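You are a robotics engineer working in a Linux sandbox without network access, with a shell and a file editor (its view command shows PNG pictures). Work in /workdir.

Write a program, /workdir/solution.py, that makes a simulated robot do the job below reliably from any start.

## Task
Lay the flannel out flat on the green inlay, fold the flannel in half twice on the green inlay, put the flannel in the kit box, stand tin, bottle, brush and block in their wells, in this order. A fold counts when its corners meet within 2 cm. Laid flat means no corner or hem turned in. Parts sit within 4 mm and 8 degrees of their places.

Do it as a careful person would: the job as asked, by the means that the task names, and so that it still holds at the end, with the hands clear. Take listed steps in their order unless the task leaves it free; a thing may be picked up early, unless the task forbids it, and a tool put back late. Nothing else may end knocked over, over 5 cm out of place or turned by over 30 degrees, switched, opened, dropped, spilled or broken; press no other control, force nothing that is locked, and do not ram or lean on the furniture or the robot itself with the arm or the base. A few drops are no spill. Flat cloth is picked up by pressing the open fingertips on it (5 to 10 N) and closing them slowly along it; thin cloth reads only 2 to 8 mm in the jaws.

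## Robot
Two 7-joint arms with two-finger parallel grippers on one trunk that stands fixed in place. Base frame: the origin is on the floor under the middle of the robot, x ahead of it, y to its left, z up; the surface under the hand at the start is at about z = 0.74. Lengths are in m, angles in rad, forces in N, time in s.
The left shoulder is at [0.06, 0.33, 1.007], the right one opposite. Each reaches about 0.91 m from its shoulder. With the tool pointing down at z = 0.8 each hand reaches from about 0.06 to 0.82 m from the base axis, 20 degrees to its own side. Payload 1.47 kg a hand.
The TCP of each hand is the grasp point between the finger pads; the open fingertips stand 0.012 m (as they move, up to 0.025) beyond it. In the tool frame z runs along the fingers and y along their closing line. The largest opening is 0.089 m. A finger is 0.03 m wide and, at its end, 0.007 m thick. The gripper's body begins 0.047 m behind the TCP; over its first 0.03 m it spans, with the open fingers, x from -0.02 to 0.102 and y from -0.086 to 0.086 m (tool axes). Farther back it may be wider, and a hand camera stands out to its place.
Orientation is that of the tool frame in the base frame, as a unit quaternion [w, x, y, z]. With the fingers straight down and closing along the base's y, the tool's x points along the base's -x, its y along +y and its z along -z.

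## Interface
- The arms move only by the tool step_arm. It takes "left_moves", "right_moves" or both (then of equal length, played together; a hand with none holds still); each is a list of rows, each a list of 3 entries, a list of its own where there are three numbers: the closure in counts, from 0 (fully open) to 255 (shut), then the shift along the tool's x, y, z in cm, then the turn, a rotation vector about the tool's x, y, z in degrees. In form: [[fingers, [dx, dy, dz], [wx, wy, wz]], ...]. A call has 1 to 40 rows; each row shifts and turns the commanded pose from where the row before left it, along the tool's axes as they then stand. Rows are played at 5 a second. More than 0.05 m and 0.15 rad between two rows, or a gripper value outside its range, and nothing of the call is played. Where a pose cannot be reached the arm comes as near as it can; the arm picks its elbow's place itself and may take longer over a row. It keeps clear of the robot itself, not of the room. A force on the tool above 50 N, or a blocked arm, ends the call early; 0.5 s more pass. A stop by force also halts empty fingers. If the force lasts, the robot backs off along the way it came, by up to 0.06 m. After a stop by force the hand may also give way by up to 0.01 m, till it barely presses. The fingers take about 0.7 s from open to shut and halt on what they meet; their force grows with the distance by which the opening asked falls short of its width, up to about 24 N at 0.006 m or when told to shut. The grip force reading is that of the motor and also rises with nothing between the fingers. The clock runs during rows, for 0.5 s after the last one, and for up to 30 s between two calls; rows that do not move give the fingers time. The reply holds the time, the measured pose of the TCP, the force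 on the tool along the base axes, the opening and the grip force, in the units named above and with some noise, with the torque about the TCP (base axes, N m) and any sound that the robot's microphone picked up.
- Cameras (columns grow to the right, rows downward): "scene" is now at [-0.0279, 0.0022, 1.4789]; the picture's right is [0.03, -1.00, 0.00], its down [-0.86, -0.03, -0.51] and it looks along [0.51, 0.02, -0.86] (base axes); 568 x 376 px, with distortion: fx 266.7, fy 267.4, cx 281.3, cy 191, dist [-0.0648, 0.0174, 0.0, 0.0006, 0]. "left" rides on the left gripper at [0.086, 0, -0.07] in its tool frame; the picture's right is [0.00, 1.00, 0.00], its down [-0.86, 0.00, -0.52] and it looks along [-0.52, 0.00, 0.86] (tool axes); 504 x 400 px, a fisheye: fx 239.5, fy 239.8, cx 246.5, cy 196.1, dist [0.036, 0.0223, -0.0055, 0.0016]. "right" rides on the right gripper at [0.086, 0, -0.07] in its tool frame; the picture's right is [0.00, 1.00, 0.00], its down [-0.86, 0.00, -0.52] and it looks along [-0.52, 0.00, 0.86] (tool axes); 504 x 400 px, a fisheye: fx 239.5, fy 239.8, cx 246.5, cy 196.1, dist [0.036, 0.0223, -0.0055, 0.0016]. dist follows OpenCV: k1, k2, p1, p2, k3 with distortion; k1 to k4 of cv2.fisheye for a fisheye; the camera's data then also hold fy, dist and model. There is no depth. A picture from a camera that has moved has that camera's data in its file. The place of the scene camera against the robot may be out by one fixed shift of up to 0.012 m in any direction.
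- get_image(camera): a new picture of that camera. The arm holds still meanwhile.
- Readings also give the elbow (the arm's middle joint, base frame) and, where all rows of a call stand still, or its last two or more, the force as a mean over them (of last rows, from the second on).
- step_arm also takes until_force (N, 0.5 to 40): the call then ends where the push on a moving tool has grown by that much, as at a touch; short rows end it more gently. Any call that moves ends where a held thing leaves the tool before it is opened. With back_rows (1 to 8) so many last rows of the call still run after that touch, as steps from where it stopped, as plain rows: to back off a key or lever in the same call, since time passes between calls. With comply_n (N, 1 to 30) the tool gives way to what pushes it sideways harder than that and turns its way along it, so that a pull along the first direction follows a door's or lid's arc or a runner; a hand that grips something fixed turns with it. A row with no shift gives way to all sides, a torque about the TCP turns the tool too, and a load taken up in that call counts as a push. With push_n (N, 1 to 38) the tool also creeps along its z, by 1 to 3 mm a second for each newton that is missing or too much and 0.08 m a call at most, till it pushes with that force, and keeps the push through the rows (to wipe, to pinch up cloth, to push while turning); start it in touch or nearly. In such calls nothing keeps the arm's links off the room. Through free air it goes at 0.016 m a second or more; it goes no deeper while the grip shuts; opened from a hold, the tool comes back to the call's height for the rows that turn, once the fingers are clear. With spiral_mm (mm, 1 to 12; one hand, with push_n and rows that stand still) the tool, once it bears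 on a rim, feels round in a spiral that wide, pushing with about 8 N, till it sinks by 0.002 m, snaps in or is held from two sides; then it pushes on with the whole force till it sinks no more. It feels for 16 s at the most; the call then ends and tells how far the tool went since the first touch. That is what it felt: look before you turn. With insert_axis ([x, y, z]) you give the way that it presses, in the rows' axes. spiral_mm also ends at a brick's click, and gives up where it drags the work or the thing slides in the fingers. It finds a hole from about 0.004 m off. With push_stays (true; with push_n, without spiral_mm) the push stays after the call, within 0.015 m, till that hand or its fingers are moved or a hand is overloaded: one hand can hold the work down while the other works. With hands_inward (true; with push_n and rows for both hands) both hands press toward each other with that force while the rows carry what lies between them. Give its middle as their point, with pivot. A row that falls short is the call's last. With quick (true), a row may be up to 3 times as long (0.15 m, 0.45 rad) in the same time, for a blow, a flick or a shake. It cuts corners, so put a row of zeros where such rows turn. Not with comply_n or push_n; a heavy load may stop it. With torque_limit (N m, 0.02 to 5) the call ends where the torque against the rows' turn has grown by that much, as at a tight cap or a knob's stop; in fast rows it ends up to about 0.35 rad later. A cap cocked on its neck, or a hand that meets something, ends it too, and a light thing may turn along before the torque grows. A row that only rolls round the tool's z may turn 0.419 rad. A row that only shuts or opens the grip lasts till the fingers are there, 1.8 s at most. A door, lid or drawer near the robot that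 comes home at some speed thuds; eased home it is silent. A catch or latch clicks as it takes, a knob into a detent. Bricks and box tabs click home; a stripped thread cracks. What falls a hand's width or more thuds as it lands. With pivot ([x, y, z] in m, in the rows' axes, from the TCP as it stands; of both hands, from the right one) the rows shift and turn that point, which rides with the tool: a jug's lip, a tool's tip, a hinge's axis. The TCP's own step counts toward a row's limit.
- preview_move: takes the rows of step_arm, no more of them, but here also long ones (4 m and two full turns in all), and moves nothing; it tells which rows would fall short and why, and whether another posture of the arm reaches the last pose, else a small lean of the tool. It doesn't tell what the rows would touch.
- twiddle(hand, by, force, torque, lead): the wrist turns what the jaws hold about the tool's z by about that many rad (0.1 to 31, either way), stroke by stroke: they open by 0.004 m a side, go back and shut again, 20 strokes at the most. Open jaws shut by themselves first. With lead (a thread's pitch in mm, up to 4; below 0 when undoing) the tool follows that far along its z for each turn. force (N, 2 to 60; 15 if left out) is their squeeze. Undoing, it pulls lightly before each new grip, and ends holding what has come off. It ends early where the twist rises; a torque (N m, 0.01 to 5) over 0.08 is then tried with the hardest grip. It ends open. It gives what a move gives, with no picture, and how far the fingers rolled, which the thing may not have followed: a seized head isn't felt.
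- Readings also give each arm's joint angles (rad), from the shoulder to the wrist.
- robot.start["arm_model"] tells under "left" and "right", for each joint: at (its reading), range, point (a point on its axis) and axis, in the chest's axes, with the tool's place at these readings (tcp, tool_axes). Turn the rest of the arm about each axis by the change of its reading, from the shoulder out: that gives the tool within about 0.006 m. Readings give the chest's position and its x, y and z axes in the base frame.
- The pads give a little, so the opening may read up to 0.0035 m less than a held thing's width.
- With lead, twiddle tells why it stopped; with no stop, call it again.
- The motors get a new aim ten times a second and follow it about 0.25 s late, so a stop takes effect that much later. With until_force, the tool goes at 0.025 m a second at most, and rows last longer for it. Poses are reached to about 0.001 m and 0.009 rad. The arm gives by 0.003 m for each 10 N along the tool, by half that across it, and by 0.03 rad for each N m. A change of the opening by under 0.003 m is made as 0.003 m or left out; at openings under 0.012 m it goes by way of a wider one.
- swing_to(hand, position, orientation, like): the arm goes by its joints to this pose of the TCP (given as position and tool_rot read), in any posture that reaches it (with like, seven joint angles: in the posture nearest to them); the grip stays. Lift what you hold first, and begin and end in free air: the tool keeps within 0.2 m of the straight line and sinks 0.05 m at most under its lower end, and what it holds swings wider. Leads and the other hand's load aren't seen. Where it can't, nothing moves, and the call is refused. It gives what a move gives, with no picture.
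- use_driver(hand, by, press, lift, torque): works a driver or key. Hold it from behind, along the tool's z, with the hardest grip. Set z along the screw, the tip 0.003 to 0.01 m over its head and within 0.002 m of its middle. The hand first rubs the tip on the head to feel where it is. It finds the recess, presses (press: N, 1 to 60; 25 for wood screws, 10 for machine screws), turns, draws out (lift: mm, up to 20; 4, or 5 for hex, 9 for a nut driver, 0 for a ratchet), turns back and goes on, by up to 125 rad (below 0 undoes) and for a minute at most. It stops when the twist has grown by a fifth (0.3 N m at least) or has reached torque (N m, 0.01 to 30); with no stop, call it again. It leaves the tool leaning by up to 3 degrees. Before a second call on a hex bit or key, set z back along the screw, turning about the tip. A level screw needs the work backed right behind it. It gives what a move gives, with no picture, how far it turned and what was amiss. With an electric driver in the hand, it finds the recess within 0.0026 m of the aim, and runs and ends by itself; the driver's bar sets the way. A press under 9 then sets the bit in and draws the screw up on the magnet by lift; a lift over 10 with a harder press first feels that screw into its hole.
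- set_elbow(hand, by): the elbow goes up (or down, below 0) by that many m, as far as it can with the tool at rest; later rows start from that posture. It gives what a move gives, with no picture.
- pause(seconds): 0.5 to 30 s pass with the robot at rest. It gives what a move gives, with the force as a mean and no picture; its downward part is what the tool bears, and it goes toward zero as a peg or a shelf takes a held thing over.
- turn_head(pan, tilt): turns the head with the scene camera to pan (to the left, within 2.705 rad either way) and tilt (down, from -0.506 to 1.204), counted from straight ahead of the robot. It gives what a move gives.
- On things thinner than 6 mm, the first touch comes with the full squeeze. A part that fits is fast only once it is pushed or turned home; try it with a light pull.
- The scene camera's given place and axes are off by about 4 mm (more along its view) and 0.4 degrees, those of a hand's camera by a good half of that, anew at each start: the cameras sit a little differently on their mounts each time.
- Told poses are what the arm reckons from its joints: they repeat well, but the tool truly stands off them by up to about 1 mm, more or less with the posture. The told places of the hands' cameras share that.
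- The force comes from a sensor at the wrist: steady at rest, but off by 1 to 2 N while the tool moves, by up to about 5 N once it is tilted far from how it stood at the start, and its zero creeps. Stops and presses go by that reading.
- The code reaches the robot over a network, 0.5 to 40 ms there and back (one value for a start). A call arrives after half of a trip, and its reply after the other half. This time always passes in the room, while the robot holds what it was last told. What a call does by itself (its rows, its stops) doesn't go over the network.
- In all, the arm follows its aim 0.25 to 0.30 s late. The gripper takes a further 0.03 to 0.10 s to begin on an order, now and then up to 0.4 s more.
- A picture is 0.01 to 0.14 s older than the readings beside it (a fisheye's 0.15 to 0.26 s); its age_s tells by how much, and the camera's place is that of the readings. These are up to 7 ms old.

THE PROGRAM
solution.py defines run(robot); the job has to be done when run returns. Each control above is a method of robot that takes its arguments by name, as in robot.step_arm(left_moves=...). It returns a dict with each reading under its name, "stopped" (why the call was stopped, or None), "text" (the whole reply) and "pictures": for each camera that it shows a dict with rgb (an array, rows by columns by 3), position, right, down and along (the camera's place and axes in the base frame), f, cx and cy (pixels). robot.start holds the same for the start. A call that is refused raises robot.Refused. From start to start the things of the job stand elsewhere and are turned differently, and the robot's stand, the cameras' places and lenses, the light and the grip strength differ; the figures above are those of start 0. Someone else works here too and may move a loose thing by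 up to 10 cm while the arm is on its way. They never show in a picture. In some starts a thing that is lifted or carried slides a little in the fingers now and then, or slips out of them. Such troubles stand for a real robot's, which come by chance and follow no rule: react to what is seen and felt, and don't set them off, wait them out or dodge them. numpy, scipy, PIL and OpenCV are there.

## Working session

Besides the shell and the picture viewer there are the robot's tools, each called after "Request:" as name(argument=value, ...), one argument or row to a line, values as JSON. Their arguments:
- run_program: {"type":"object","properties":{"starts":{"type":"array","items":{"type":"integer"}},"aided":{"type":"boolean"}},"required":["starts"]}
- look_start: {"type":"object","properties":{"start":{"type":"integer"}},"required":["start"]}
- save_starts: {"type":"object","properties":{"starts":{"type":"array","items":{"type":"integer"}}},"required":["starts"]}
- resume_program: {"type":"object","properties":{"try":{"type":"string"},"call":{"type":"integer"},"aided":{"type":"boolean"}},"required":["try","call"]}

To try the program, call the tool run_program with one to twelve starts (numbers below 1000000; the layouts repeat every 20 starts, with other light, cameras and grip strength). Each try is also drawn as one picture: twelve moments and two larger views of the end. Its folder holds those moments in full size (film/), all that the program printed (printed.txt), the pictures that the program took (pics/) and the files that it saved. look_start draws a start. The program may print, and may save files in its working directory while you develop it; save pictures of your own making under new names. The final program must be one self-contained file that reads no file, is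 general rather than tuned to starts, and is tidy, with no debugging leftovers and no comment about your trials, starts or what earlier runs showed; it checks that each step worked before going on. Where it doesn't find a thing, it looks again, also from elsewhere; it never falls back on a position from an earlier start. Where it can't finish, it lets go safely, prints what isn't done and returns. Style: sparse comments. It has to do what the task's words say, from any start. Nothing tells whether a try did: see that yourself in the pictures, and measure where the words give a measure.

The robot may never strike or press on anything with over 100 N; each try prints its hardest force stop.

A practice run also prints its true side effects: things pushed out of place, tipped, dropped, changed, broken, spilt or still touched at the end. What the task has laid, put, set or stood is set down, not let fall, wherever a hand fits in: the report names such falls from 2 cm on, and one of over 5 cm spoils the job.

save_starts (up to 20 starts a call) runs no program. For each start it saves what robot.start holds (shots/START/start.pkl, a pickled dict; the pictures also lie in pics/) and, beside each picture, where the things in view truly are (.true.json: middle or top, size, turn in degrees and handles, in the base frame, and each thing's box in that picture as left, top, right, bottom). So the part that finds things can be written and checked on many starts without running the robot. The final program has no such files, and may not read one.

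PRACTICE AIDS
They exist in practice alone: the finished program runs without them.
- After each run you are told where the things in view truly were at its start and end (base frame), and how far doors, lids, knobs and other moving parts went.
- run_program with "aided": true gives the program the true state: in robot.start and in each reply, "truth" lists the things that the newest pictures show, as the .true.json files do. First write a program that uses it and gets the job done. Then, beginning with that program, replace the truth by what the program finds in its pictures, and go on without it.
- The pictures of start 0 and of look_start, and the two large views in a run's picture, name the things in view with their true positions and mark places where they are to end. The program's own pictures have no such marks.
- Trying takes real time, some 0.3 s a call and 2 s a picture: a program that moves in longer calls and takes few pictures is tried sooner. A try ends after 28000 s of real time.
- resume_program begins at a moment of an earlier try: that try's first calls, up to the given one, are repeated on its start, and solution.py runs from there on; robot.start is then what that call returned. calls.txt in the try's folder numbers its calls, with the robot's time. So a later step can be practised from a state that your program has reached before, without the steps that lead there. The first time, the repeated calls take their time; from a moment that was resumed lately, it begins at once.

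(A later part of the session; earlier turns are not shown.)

View /tmp/a.png

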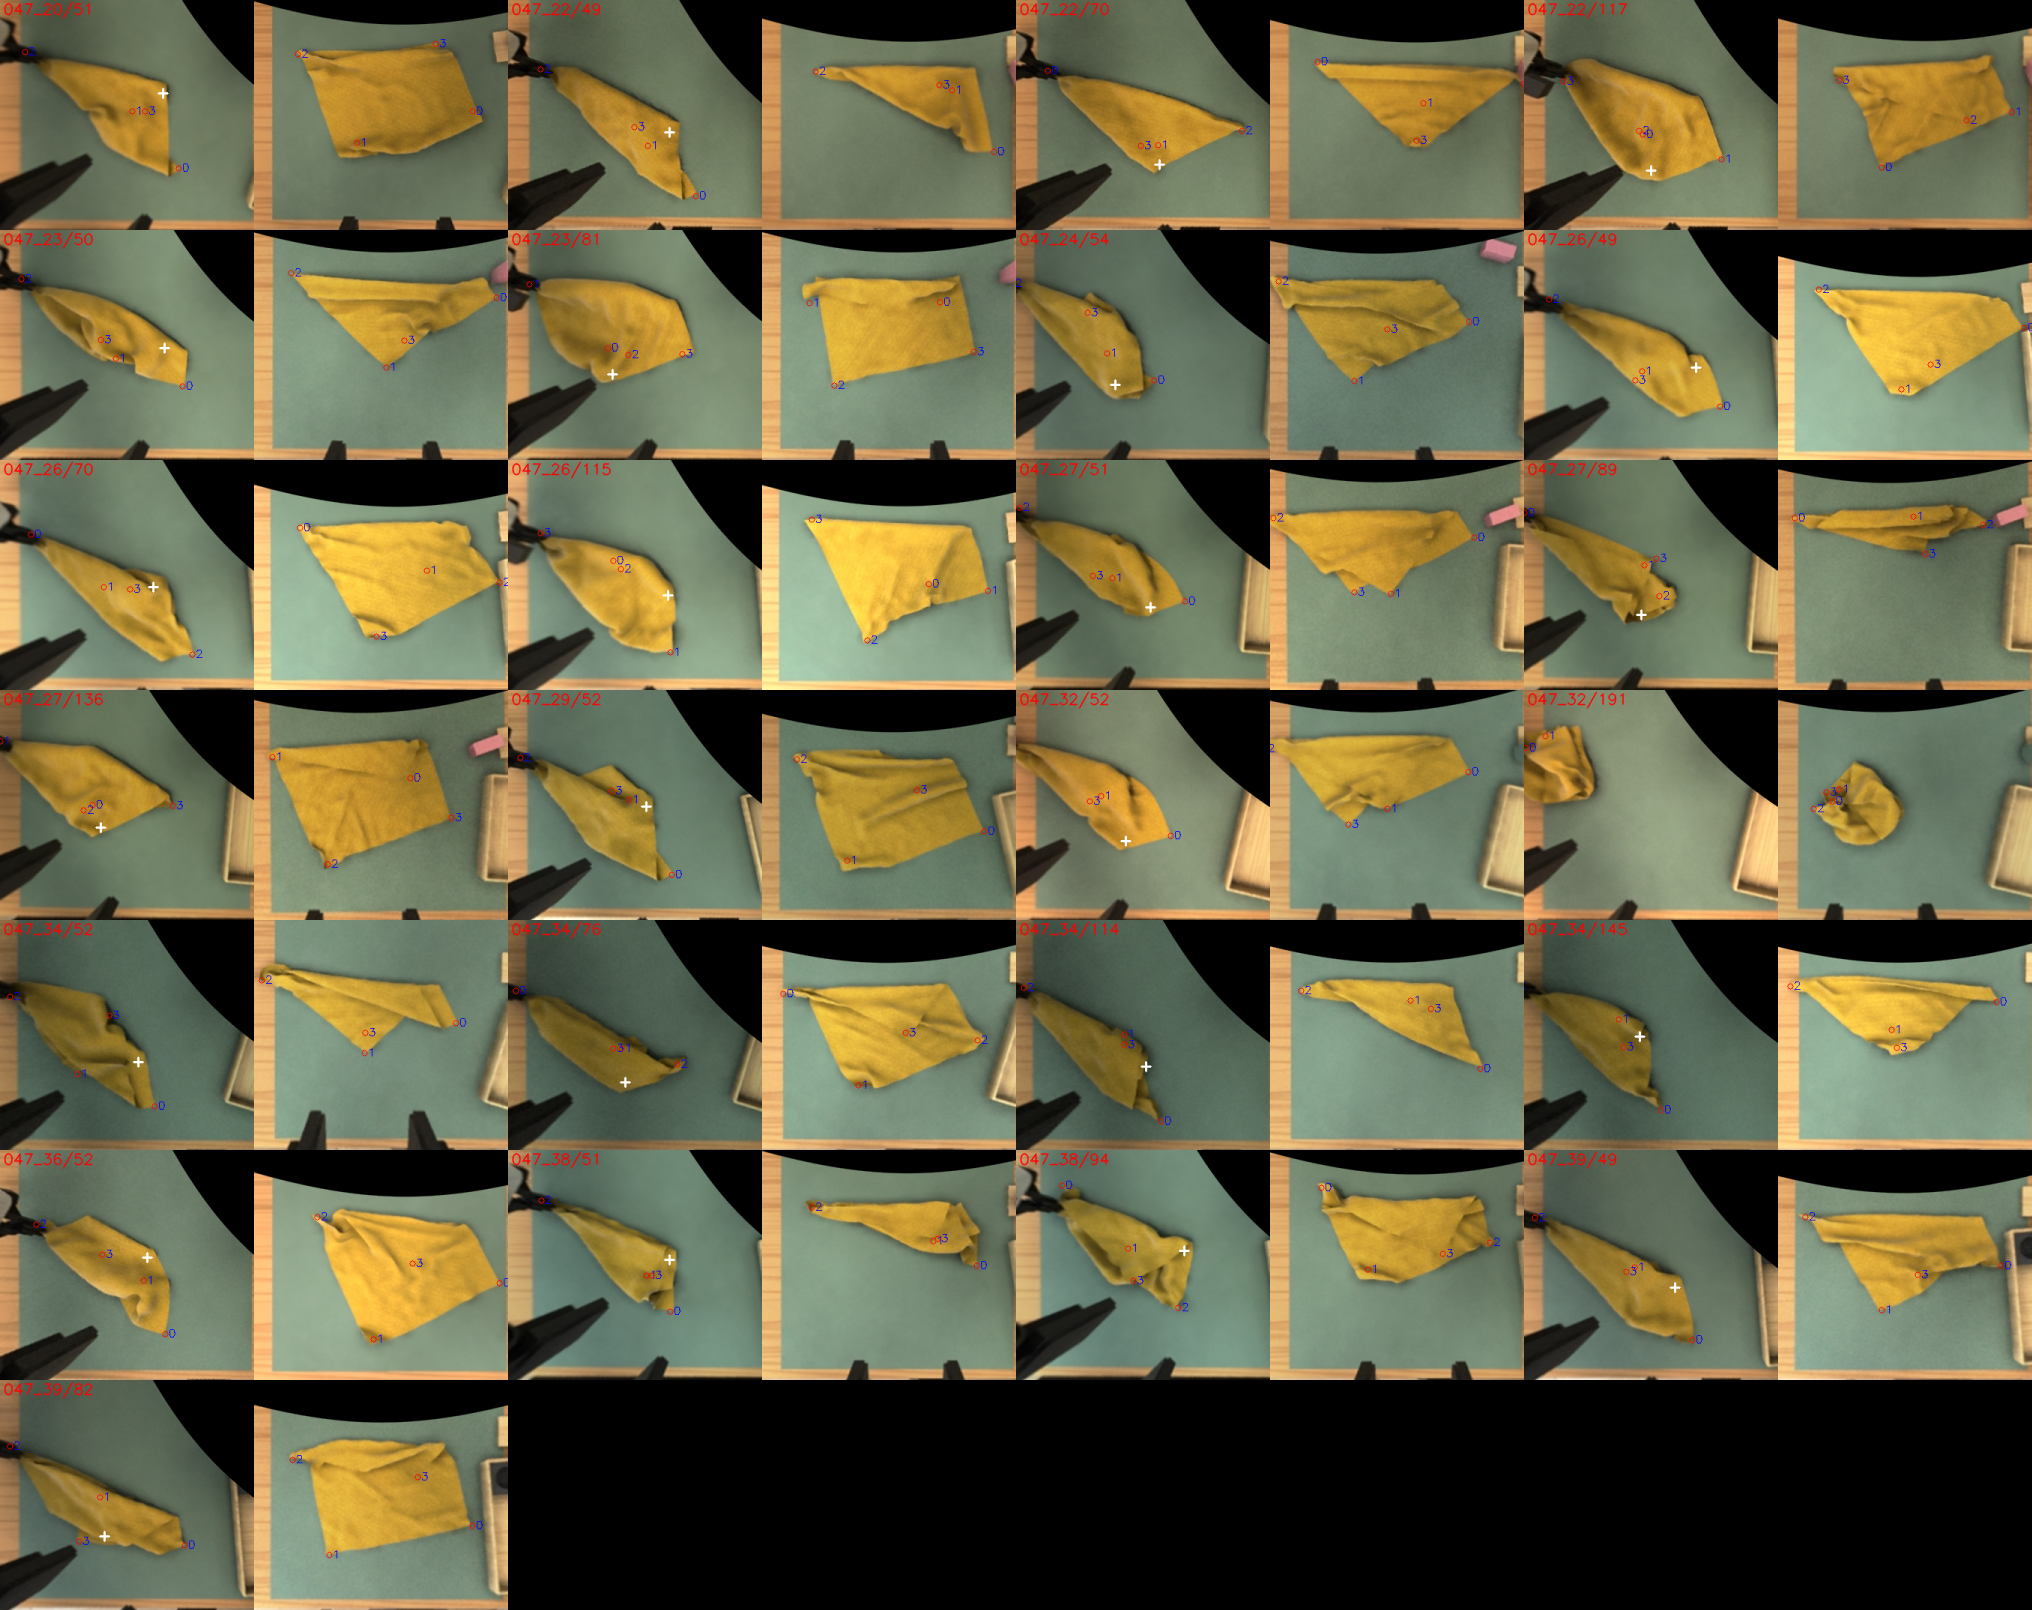

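```bash
cd /workdir; wc -l src/*.py dev/*.py | tail -60; cat src/85_flannel.py
```

```text
   223 src/40_table.py
    99 src/50_cloth.py
   110 src/60_box.py
   196 src/70_things.py
   132 src/72_scene.py
   278 src/75_stow.py
   195 src/80_pincers.py
   559 src/85_flannel.py
    32 src/90_run.py
    93 dev/base.py
    21 dev/c.py
    54 dev/cam.py
    35 dev/dry.py
    86 dev/drycloth.py
    11 dev/dryrun.py
    18 dev/e1.py
    16 dev/e10.py
    42 dev/e11.py
    46 dev/e12.py
    64 dev/e13.py
    75 dev/e14.py
    22 dev/e15.py
    14 dev/e16.py
    10 dev/e17.py
    30 dev/e2.py
    17 dev/e3.py
    54 dev/e4.py
    89 dev/e5.py
    39 dev/e6.py
    27 dev/e7.py
    23 dev/e8.py
    26 dev/e9.py
    24 dev/h2.py
    43 dev/h3.py
    60 dev/harness.py
     1 dev/items.py
    23 dev/k.py
    15 dev/k2.py
    45 dev/kin.py
     6 dev/mkstate.py
     1 dev/noitems.py
    35 dev/off.py
    20 dev/p1.py
    27 dev/plancheck.py
    12 dev/s.py
    30 dev/tools.py
    12 dev/v.py
    17 dev/w.py
    19 dev/x1.py
    32 dev/x10.py
    33 dev/x11.py
    25 dev/x2.py
    25 dev/x3.py
     8 dev/x4.py
    17 dev/x5.py
    50 dev/x6.py
     8 dev/x7.py
     6 dev/x8.py
    48 dev/x9.py
  3810 total
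CORNER = 0.024
# Ways of the fingertips while they lay hanging cloth down: distance along the table, and height.
LAY_FOLD = [(-0.24, 0.15), (-0.14, 0.115), (-0.07, 0.07), (-0.025, 0.033), (0.0, 0.008)]
LAY_IN_BOX = [(-0.13, 0.14), (-0.05, 0.11), (0.0, 0.07), (0.035, 0.035), (0.058, 0.016)]
FLIPS = [(0, 0), (0, 180), (180, 0), (180, 180)]


def ridge(a, b):
    """Pairs of spots to pinch just within two hems, each pair a little deeper."""
    return [(a - inset * unit(a - b), b + inset * unit(a - b)) for inset in (0.013, 0.018, 0.024)]


class Flannel:
    """Lays the flannel flat, folds it twice and puts it in the box."""

    def __init__(self, scene):
        self.scene, self.table, self.rig = scene, scene.table, scene.rig
        self.hands = Pincers(scene)
        self.home = self.work_place()
        self.let_go_at, self.thick = [], []

    def work_place(self):
        """The middle of the flat flannel: as near to the right hand as the things beside the inlay allow."""
        edge = np.array([(x, -SIDE / 2, self.table.z + 0.02) for x in np.linspace(-0.17, 0.19, 19)])
        for dy in np.arange(-0.03, 0.0701, 0.01):
            home = self.table.mid + (np.clip(0.47 - self.table.mid[0], -0.06, -0.01), dy)
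            if self.scene.distance(edge + at(home, 0)).min() > 0.055:
                break
        return home

    def see(self, hand, xy, height=0.42, thickness=0.003):
        """The silhouette from straight above a place, and whether all of it shows."""
        for heading in (0, -90 * SIDES[hand], 90 * SIDES[hand]):
            cam = self.table.view(hand, xy - 0.1 * height * toward(heading), height, heading, 10.0, 0.04)
            if cam:
                mask, known = cloth_plan(self.table, cam, thickness)
                if mask.sum() * self.table.grid.cell ** 2 < 0.002:
                    break
                return Shape(self.table.grid, mask), not (grow(mask, 2) & ~known).any()
        return None, False

    def overview(self, xy=None, height=0.42, thickness=0.003):
        """The whole silhouette, looked for in other places too if it isn't at the expected one."""
        spots = [self.home if xy is None else xy, self.table.mid + (0, 0.15), self.scene.box.mid, self.table.mid]
        for spot in spots:
            for _ in range(3):
                hand = 'left' if spot[1] > self.table.low[1] + 0.08 else 'right'
                self.table.park(*set(HANDS) - {hand})
                shape, whole = self.see(hand, spot, height, thickness)
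                if shape is None:
                    break
                if whole and norm(shape.mid - spot) < 0.25 * height:
                    return shape
                spot, height = shape.mid, 0.46
            if shape:
                return shape
        raise Trouble('the flannel is not to be seen')

    def closer(self, shape, hand, tip):
        """The silhouette and a tip of it as a hovering hand sees them; no tip if it has gone."""
        mask, known = cloth_plan(self.table, self.table.look(hand))
        near = known & (np.linalg.norm(self.table.grid.xy - tip, axis=-1) < 0.09)
        if not (mask & near).any():
            return shape, None
        shape = Shape(self.table.grid, largest(np.where(near, mask, shape.mask)))
        for places, reach in (([place for place, _, _ in shape.tips(155)], 0.03), (shape.line, 0.02)):
            seen = min(places, key=lambda place: norm(place - tip), default=tip + 1)
            if norm(seen - tip) < reach:
                return shape, seen
        return shape, None

    def unmoved(self, shape, poses, thickness=0.003):
        """Whether the hovering hands see the flannel where it was."""
        for hand, (p, _) in poses.items():
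            mask, known = cloth_plan(self.table, self.table.look(hand), thickness)
            near = known & (np.linalg.norm(self.table.grid.xy - p[:2], axis=-1) < 0.11)
            if shrink((mask ^ shape.mask) & near, 2).sum() * self.table.grid.cell ** 2 > 0.00015:
                return False
        return True

    def pinch_tips(self, shape, tips, offsets, headings, share, **options):
        """Pinch the flannel at some offsets from its tips, as seen from close by."""
        def poses(deeper):
            spots = {h: shape.pinch_near(tips[h] + offsets[h], across(toward(headings[h])), PINCH, share) for h in tips}
            return {h: self.hands.pose(h, xy + deeper * unit(shape.mid - xy), 0.004, headings[h]) for h, xy in spots.items()}

        tips = dict(tips)
        if not self.hands.hover(poses(0.0)):
            return False
        for hand in tips:
            shape, tips[hand] = self.closer(shape, hand, tips[hand])
            if tips[hand] is None:
                return False
        return self.hands.pinch([poses(deeper) for deeper in (0.0, 0.005, 0.011, 0.018)], 8, **options)

    def draw_out(self, shape, tips):
        """Hang the flannel from the first thin tip that the left hand can take and draw it out across the inlay."""
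        hands, way = self.hands, toward(58)
        start = self.home + (-0.12, -0.16)
        for (tip, inward, _), skew, flip in itertools.product(tips, (0, 20, -20), (0, 180)):
            heading = bearing(-inward) + flip + skew
            try:
                pinch = {'left': hands.pose('left', tip + 0.02 * inward, 0.004, heading)}
                stages = [hands.raised(pinch, 0.2)] + [
                    {'left': hands.pose('left', start + u * way, z, 58 + flip + skew)}
                    for u, z in ((0.0, 0.445), (0.39, 0.045), (0.45, 0.011))]
            except Unreachable:
                continue
            if abs(wrap(heading - self.rig.azimuth('left', tip))) < 160 and hands.feasible(stages, pinch):
                if not self.pinch_tips(shape, {'left': tip}, {'left': 0.0}, {'left': heading}, 0.62):
                    return False
                if self.rig.width('left') > TWO_LAYERS and len(self.thick) < 2:
                    self.thick.append(tip)
                    return False
                self.thick = []
                return hands.go(stages, 0.04)
        return False

    def lay_flat(self, hold, end, side, span=None, drop=0.29):
        """Stages that hang the flannel from a hold and lay it out to an end, ahead (side 1) or toward the robot."""
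        span = span or hold.span
        shoulder = self.rig.chain['right'].point[0]
        farthest = shoulder[0] + np.sqrt(0.79 ** 2 - (end[1] - 0.13 - shoulder[1]) ** 2)
        run = np.array([np.clip(end[0] - side * (drop + 0.14), 0.24, farthest) - end[0], 0.0])
        hang = (end + run, drop + 0.075, 90)
        rise = [self.hands.pair(hold, hold.mid, 0.12, hold.angle), *self.hands.glide(hold, (hold.mid, 0.12, hold.angle), hang)]
        way = [(1.0, hang[1]), (0.98, drop + 0.02), (0.55, drop - 0.055), (0.3, 0.42 * drop), (0.08, 0.022), (0.0, 0.005)]
        return rise, [self.hands.pair(hold, end + u * run, z, 90, span) for u, z in way]

    def hang_and_lay(self, end, side, widest):
        """Lift what both hands hold, take up the slack between them and lay it out."""
        hands, rig = self.hands, self.rig
        hold = Hold(hands.poses())
        hold.span -= 0.01
        if not hands.go(self.lay_flat(hold, end, side)[0], 0.04, rest=2):
            return False
        before = norm(rig.place('left') - rig.place('right'))
        rig.move(hands.ways(self.lay_flat(hold, end, side, max(widest, hold.span + 0.01))[1][:1]), 0.02, until_force=2.0)
        span = hold.span + norm(rig.place('left') - rig.place('right')) - before - 0.002
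        if not hands.holding() or not hands.go(self.lay_flat(hold, end, side, span)[1]):
            return False
        self.let_go_at = [rig.place(h)[:2] for h in HANDS]
        return True

    def spread_end(self, side):
        middle = np.clip(0.46 + 0.08 * side, self.table.mid[0] - 0.055, self.table.mid[0] + 0.05)
        return np.array([middle + side * 0.113, self.home[1]])

    def spread(self, shape, tips, inward, headings, side):
        """Hang the flannel from the ends of a hem, lay it out and smooth those corners outward."""
        hands = self.hands
        if not self.pinch_tips(shape, tips, {h: CORNER * inward[h] for h in HANDS}, headings, 0.5, staying=inward):
            return False
        if not self.hang_and_lay(self.spread_end(side), side, SIDE - 0.02):
            return False
        hands.press(HANDS, [0] + OPENING, 5, {h: RELEASE * unit((-side, -SIDES[h])) for h in HANDS})
        hands.rise(HANDS)
        return True

    def likely_corners(self, shape):
        """The tips of a heap, first those that are near and look right-angled at any scale."""
        def cost(tip):
            misfit = sum(abs(shape.cover(tip[0], radius) - 0.24) for radius in (0.03, 0.06, 0.09))
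            return misfit + 0.5 * tip[0][0] + sum(norm(tip[0] - spot) < 0.07 for spot in self.thick)

        return sorted(shape.tips(), key=cost)

    def shoulders(self, shape, held):
        """Places on the hems that run from the far tip of a drawn-out flannel, short of where they turn into its flanks."""
        reach = np.linalg.norm(shape.line - held, axis=1)
        far = shape.line[np.argmax(reach)]
        aside = (shape.line - held) @ across(unit(far - held))
        usable = (np.linalg.norm(shape.line - far, axis=1) > 0.095) & (reach > reach.max() - 0.15)
        found = []
        for side in (1, -1):
            score = np.where(usable & (side * aside > 0), side * aside + 0.45 * reach, 0)
            shoulder = shape.line[np.argmax(score)]
            length = norm(far - shoulder)
            for back in (0.012, 0.037) if score.any() else ():
                if back < 0.02 or length - back > 0.095:
                    place = shape.nearest(shoulder + min(back, length - 0.095) * unit(far - shoulder))
                    found.append((side * aside[np.argmax(score)] - back / 2, place))
        return [place for _, place in sorted(found, key=lambda pair: -pair[0])]

    def open_heap(self, shape):
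        """Draw the flannel out by a corner, take a hem across from it, and spread it between the two."""
        hands = self.hands
        tips = self.likely_corners(shape)
        for last in (False, True):
            if not self.draw_out(shape, tips):
                return False
            held = self.rig.place('left')[:2]
            views = (self.table.view('right', held + offset, 0.34, -45, 0.0, 0.04) for offset in ((-0.11, -0.33), (-0.1, -0.38)))
            cam = next(filter(None, views), None)
            mask = cloth_plan(self.table, cam)[0] if cam else None
            if cam is None or mask.sum() < 500:
                return False
            shape = Shape(self.table.grid, mask)
            tips = sorted(shape.tips(150), key=lambda tip: -norm(tip[0] - held))
            if last or not tips or norm(tips[0][0] - held) > 0.32:
                break
            hands.release(['left'], 0.02 * toward(58))
            self.table.park('right')
        end = np.array([np.clip(0.57, self.table.mid[0] + 0.07, self.table.mid[0] + 0.17), self.home[1] + 0.03])
        shoulders = self.shoulders(shape, held)
        for tip in shoulders:
            heading = self.second_heading(tip, end)
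            if heading is None or not self.pinch_tips(shape, {'right': tip}, {'right': 0.0}, {'right': heading}, 0.55):
                continue
            if self.rig.width('right') > 0.003 and tip is not shoulders[-1]:
                hands.unpinch(['right'])
            elif self.hang_and_lay(end, 1, 0.35):
                hands.release(HANDS, (0.02, 0.0))
                return True
            else:
                break
        return False

    def second_heading(self, tip, end):
        """How the right hand can pinch a tip, so that both hands can then lay the flannel out."""
        hands = self.hands
        for flip in (0, 180):
            heading = bearing(self.rig.place('left')[:2] - tip) + flip
            try:
                pinch = {'left': hands.poses()['left'], 'right': hands.pose('right', tip, 0.004, heading)}
                if hands.feasible(sum(self.lay_flat(Hold(pinch), end, 1), []), pinch):
                    return heading
            except Unreachable:
                pass
        return None

    def hems(self, shape, quad):
        """Pairs of tips that look like the two ends of one hem, the likeliest first."""
        tips = shape.tips(130)
        if shape.area > 0.75 * SIDE ** 2:
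            tips = [(shape.nearest(corner), unit(quad.mid - corner), 90 + 2500 * norm(shape.nearest(corner) - corner))
                    for corner in quad.corners]
        found = []
        for a, b in itertools.combinations(tips, 2):
            length, bulge = norm(a[0] - b[0]), shape.bulge(a[0], b[0])
            if 0.23 < length < 0.335 and bulge < 0.04:
                cost = 8 * abs(length - SIDE + 0.004) + 6 * bulge + (abs(a[2] - 92) + abs(b[2] - 92)) / 200
                cost += 0.2 * sum(norm(end[0] - spot) < 0.07 for end in (a, b) for spot in self.let_go_at)
                found.append((cost, a, b))
        return [(a, b) for _, a, b in sorted(found, key=lambda hem: hem[0])]

    def plan_spread(self, shape, quad):
        """The likeliest hem that the hands can take, as the arguments of spread."""
        hands = self.hands
        for ends in self.hems(shape, quad):
            for a, b in sorted((ends, ends[::-1]), key=lambda pair: pair[1][0][1] - pair[0][0][1]):
                e = unit(a[0] - b[0])
                side = 1 if across(e) @ (shape.mid - a[0]) > 0 else -1
                tips, inward = {'left': a[0], 'right': b[0]}, {}
                for hand, (_, _, angle) in zip(HANDS, (a, b)):
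                    slant = np.radians(np.clip(angle, 50, 90) / 2)
                    inward[hand] = side * across(e) * np.sin(slant) - SIDES[hand] * e * np.cos(slant)
                for skew, flips in itertools.product((0, 20, -20), FLIPS) if abs(wrap(bearing(e) - 90)) < 115 else []:
< truncated lines 320-346 >
...nds.raised(off, 0.02), hands.raised(off, 0.09)], down):
                if hands.hover(down, 0.0) and self.unmoved(shape, down):
                    self.rig.move(hands.ways([down]), 0.03)
                    self.rig.move(hands.ways([down] * 3 + [out] * 3), 0.003, push_n=5)
                    hands.rise(HANDS, {h: 0.012 * SIDES[h] * e for h in HANDS})
                return True
        return False

    def slack_lines(self, shape):
        """Lines along which the flannel falls short, as (how much, spots at the ends), in the order to pull them."""
        quad = Quad(shape)
        corners = np.array([shape.nearest(corner) for corner in quad.corners]) - 0.026 * quad.outward
        middles = np.array([shape.nearest(middle) for middle in quad.middles])
        lines = [(SIDE - quad.sides[k], corners[[k, k - 3]]) for k in range(4)]
        for a, b in (middles[::2], middles[1::2]):
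            lines.append((SIDE - 0.002 - norm(a - b), np.array([a + 0.02 * unit(b - a), b + 0.02 * unit(a - b)])))
        lines = sorted((line for line in lines if line[0] > 0.008), key=lambda line: -line[0])
        if np.ptp(quad.diagonals) > 0.01:
            lines.append((np.ptp(quad.diagonals) / 2, corners[np.argmin(quad.diagonals)::2]))
        return lines

    def stretch(self, shape):
        """Pull out pleats and slant, along each line for as long as that helps."""
        def same(a, b):
            return min(norm(a - b), norm(a - b[::-1])) < 0.09

        done = []
        for _ in range(8):
            lines = [line for line in self.slack_lines(shape) if not any(same(line[1], spots) for spots in done)]
            if not lines or not self.is_open(shape):
                break
            lack, spots = lines[0]
            if any(self.pull(shape, spots + inward * (shape.mid - spots.mean(0)), lack / 2 + 0.004) for inward in (0, 0.35)):
                shape = self.overview()
            if any(same(spots, ends) and left > 0.65 * lack for left, ends in self.slack_lines(shape)):
                done.append(spots)
        return shape

    def wipe_open(self, shape, quad, k):
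        """Pin the flannel with one finger while the other one wipes a turned-in corner outward."""
        hands, out = self.hands, quad.outward[k]
        start = quad.corners[k] - (0.022 + 2 * max(quad.gaps[k], 0.012)) * out
        for hand, by in itertools.product(HANDS if start[1] > self.home[1] else HANDS[::-1], (90, -90)):
            try:
                down = {hand: hands.pose(hand, start, 0.003, bearing(out) + by, 2 * out)}
            except Unreachable:
                continue
            p, R = down[hand]
            self.table.park(*set(HANDS) - {hand})
            if abs(wrap(bearing(out) + by - self.rig.azimuth(hand, start))) < 150 and hands.feasible(
                    [{hand: (p + at(0.035 * out, 0), R, 0.08)}], down):
                if hands.hover(down, 0.014) and self.unmoved(shape, down):
                    self.rig.move(hands.ways([down]), 0.03)
                    hands.wipe(hand, out)
                return

    def wipe_corners(self, shape, places):
        """Wipe the corners at some places, each for as long as it helps."""
        quad = Quad(shape)
        for place in places:
            for _ in range(3):
                before = quad.gaps[quad.corner_at(place)]
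                self.wipe_open(shape, quad, quad.corner_at(place))
                shape = self.overview()
                quad = Quad(shape)
                if not 0.008 < quad.gaps[quad.corner_at(place)] < before - 0.003:
                    break
        return shape

    def suspects(self, quad):
        """The corners that seem to be turned in, or whose hem does, the worst first."""
        lack = quad.gaps + 0.7 * np.maximum(SIDE - 0.011 - np.minimum(quad.sides, np.roll(quad.sides, 1)), 0)
        return [quad.corners[k] for k in np.argsort(-lack) if lack[k] > 0.0085]

    def turn_over(self, shape, place):
        """Lay the flannel on its other face, where what was turned under at a corner can be wiped open."""
        quad = Quad(shape)
        k = quad.corner_at(place)
        for hem in sorted((k, k - 1), key=lambda i: -abs(quad.middles[i][0] - quad.mid[0])):
            a, b = sorted((shape.nearest(0.27 * quad.corners[(hem + i) % 4] + 0.73 * quad.corners[(hem + j) % 4])
                           for i, j in ((0, -1), (1, 2))), key=lambda end: -end[1])
            side = -1 if across(a - b) @ (quad.mid - a) > 0 else 1
            end = self.spread_end(-side) + (side * 0.226, 0)
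            if self.drape(shape, ridge(a, b), lambda hold: self.lay_flat(hold, end, side, drop=0.21), (0.02 * side, 0)):
                self.let_go_at = [self.rig.place(h)[:2] for h in HANDS]
                shape = self.overview()
                quad = Quad(shape)
                trailing = np.argsort(side * quad.corners[:, 0])[:2]
                blunt = [i for i in trailing if quad.gaps[i] > 0.008]
                return self.wipe_corners(shape, quad.corners[blunt or trailing])
            shape = self.overview()
            if not self.is_open(shape):
                break
        return shape

    def fetch(self, shape):
        """Bring the flannel back onto the inlay."""
        hands, grid = self.hands, self.table.grid
        hand = 'left' if shape.mid[1] > self.table.low[1] + 0.1 else 'right'
        inside = np.minimum(ndimage.distance_transform_edt(shape.mask) * grid.cell, 0.03)[shape.mask]
        spots = grid.xy[shape.mask]
        level = np.minimum(self.scene.distance(np.c_[spots, np.full(len(spots), self.table.z + Box.RIM)]), 0.022)
        spot = spots[np.argmax(inside + level - 0.02 * np.linalg.norm(spots - shape.mid, axis=1))]
        for heading in self.rig.azimuth(hand, spot) + np.array([0, 60, -60, 120, -120]):
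            over, down, high = ({hand: hands.pose(hand, spot, z, heading)} for z in (0.034, 0.021, 0.2))
            if hands.feasible([hands.raised(over, 0.05), high], over) and hands.hover(over):
                self.rig.move(hands.ways([over]), 0.03)
                self.rig.move(hands.ways([down, hands.raised(down, -0.02)]), 0.005, until_force=4)
                hands.pinch([{hand: hands.poses()[hand]}] * 2, 8)
                hands.go([high])
                return

    def is_open(self, shape):
        quad = Quad(shape)
        on_inlay = all(self.table.on_inlay(corner, -0.008) for corner in quad.corners)
        return on_inlay and shape.area > 0.7 * SIDE ** 2 and quad.sides.min() > 0.215 and quad.blunt < 0.06

    def is_flat(self, shape, leeway=1.0):
        quad = Quad(shape)
        misfits = np.abs(quad.sides - SIDE).max(), quad.blunt, quad.stray, np.ptp(quad.diagonals)
        return np.all(np.less(misfits, leeway * np.array([0.014, 0.009, 0.012, 0.02])))

    def flatten(self, shape):
        """Work the flannel until it lies flat and square; gives its silhouette."""
        spreads = turns = 0
        for _ in range(16):
            try:
                if self.is_open(shape):
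                    shape = self.stretch(shape)
                    if shape.area > 0.82 * SIDE ** 2 and self.suspects(Quad(shape)):
                        shape = self.stretch(self.wipe_corners(shape, self.suspects(Quad(shape))))
                    if self.is_open(shape) and self.is_flat(shape, 1 + 0.12 * turns):
                        return shape
                    if self.is_open(shape) and shape.area > 0.82 * SIDE ** 2 and turns % 3 < 2:
                        quad = Quad(shape)
                        shape, spreads = self.turn_over(shape, (self.suspects(quad) or quad.corners)[0]), 0
                    turns += 1
                plan = shape.area > (0.42, 0.6, 9)[spreads] * SIDE ** 2 and self.plan_spread(shape, Quad(shape))
                spreads = spreads + 1 if plan else 0
                if plan:
                    done = self.spread(shape, *plan)
                elif self.table.on_inlay(shape.mid, 0.04):
                    done = self.open_heap(shape)
                else:
                    done = self.fetch(shape)
            except Unreachable:
                done = False
            if not done:
                self.hands.abandon(self.home)
            shape = self.overview()
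        raise Trouble('the flannel does not lie flat')

    def drape(self, shape, spots, stages, onward, apart=0.0, taken=None):
        """Pinch a ridge up between two spots, go through the stages(hold) that lift and lay it, and let it go."""
        hands, e = self.hands, unit(np.subtract(*spots[0]))
        for flips in [(0, 180)] if apart else FLIPS:
            try:
                tries = [{h: hands.pose(h, xy, 0.003, bearing(e) + flip, -SIDES[h] * apart * e)
                          for h, xy, flip in zip(HANDS, ends, flips)} for ends in spots]
                if not hands.feasible(sum(stages(Hold(tries[0], apart)), []), tries[0]):
                    continue
            except Unreachable:
                continue
            try:
                if hands.hover(tries[0]) and self.unmoved(shape, tries[0]) and hands.pinch(tries, 9, taken):
                    rise, lay = stages(Hold(hands.poses(), apart))
                    if hands.go(rise, 0.03, rest=2) and hands.go(lay, 0.028):
                        hands.release(HANDS, onward)
                        return True
            except Unreachable:
                pass
            hands.abandon(self.home)
            break
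        return False

    def lay_folded(self, hold, mid, angle, rolls):
        """Stages that hang the flannel in two halves from a hold and lay it down with the fold at a place."""
        hands, onward = self.hands, toward(angle - 90)
        rise = [hands.pair(hold, hold.mid, z, hold.angle) for z in (0.09, 0.17)]
        rise += hands.glide(hold, (hold.mid, 0.175, hold.angle), (mid + LAY_FOLD[0][0] * onward, 0.175, angle))
        return rise, [hands.pair(hold, mid + u * onward, z, angle, roll=roll) for (u, z), roll in zip(LAY_FOLD, rolls)]

    def fold_once(self, shape):
        quad = Quad(shape)
        k = quad.facing(toward(88))
        ends = quad.middles[[k, k - 2]] + 0.004 * across(unit(quad.middles[k] - quad.mid))
        mid = self.home + (0.01, 0) + 0.06 * toward(-65)
        self.drape(shape, ridge(*ends), lambda hold: self.lay_folded(hold, mid, 25, (0, 0, 5, 10, 15)), 0.02 * toward(-65))
        return self.overview(mid - 0.06 * toward(-65), 0.42, 0.005)

    def fold_twice(self, shape):
        quad = Quad(shape)
        k = min(np.argsort(quad.sides)[2:], key=lambda side: -quad.middles[side] @ toward(115))
        e = across(unit(quad.middles[k - 1] - quad.middles[k - 3]))
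        e *= np.sign(e @ toward(115))
        hem = quad.middles[k] - 0.002 * across(e)
        spots = [(hem - inset * e, hem - 0.146 * e) for inset in (0.004, 0.002, 0.006, 0.0)]
        mid = self.home + (0.09, -0.05)

        def taken(hand):
            return hand == 'right' or 0.0023 < self.rig.width(hand) < 0.005

        self.drape(shape, spots, lambda hold: self.lay_folded(hold, mid, 90, (0,) * 5), (0, 0), 15.0, taken)
        return self.overview(mid - (0.055, 0), 0.26, 0.008)

    def is_folded(self, shape, times):
        """Whether the silhouette is as small and trim as it is when the corners meet."""
        quad = Quad(shape)
        short, long = np.sort(quad.sides).reshape(2, 2)
        over = np.r_[2 * (short - SIDE / 2), long - SIDE if times == 1 else 2 * (long - SIDE / 2)]
        return over.min() > -0.025 and over.max() < 0.03 and quad.blunt < 0.016 and quad.stray < 0.014

    def scoop(self, poses, back):
        """Close on a fold from beyond it, with the inner fingers staying where they stand."""
        hands = self.hands
        self.rig.move(hands.ways([hands.raised(poses, 0.035, 0.036), poses]), 0.02)
        hands.press(HANDS, [0.036, 0.036, 0.03, 0.025, 0.019, 0.0135, 0, 0, 0], 7, {h: 0.9 * back for h in HANDS})

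    def into_box(self, shape):
        """Take the folded flannel by its fold and slide it into the box over the near rim."""
        hands, box, quad = self.hands, self.scene.box, Quad(shape)
        k = quad.facing(toward(0))
        e = unit(quad.corners[(k + 1) % 4] - quad.corners[k])
        back, bay = across(e), box.world(Box.BAY)
        poses = {h: hands.pose(h, quad.middles[k] + 0.013 * back + SIDES[h] * 0.069 * e, 0.006,
                               bearing(SIDES[h] * e), 7 * back - SIDES[h] * 15 * e) for h in HANDS}

        def stages(hold, angle, height, sway, roll):
            onward = toward(angle - 90)
            lifted, over = (hold.mid + 0.1 * back, height, hold.angle), (bay + LAY_IN_BOX[0][0] * onward, height, angle)
            rise = [hands.pair(hold, hold.mid + u * back, z, hold.angle) for u, z in ((0.01, 0.045), (0.05, 0.12), (0.1, 0.19))]
            carry = [hands.pair(hold, *lifted, roll=roll), *hands.glide(hold, lifted, over, roll=roll, sway=sway)]
            lay = [hands.pair(hold, bay + u * onward, z, angle, roll=roll * share, sway=sway)
                   for (u, z), share in zip(LAY_IN_BOX, (1.0, 0.8, 0.6, 0.4, 0.3))]
            return rise, carry, lay

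        square = wrap(box.yaw - 85, 90) + 85
        for way in itertools.product(square + np.array([0, 5, -5, 10, -10]), (0.26, 0.22), (0, 10, 18), (0, 15, 30, 40)):
            try:
                if not hands.feasible(sum(stages(Hold(poses, 15.0), *way), []), poses):
                    continue
                if not hands.hover(poses, 0.036) or not self.unmoved(shape, poses, 0.008):
                    return
                self.scoop(poses, back)
                hold = Hold(hands.poses(), 15.0)
                hold.span -= 0.004
                rise, carry, lay = stages(hold, *way)
            except Unreachable:
                continue
            if hands.go(rise, 0.03) and hands.go(carry, 0.03) and hands.go(lay, 0.02, until_force=12):
                hands.release()
                return
            break
        hands.abandon(self.home)

    def is_in_box(self, shape):
        return np.abs(self.scene.box.local(shape.line) - Box.BAY).max() < 0.106 and self.is_folded(shape, 2)

    def put_away(self):
        shape = self.overview()
        for _ in range(5):
            shape = self.fold_once(self.flatten(shape))
            folded = False
            for _ in range(3):
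                if self.is_folded(shape, 1):
                    shape = self.fold_twice(shape)
                    folded = self.is_folded(shape, 2)
            for _ in range(3 * folded):
                if self.table.on_inlay(shape.mid, 0.06) and self.is_folded(shape, 2):
                    self.scene.find_box()
                    self.into_box(shape)
                    shape = self.overview(self.scene.box.world(Box.BAY), 0.3, 0.016)
                    if self.is_in_box(shape):
                        return
        raise Trouble('the flannel is not folded in the box')
```

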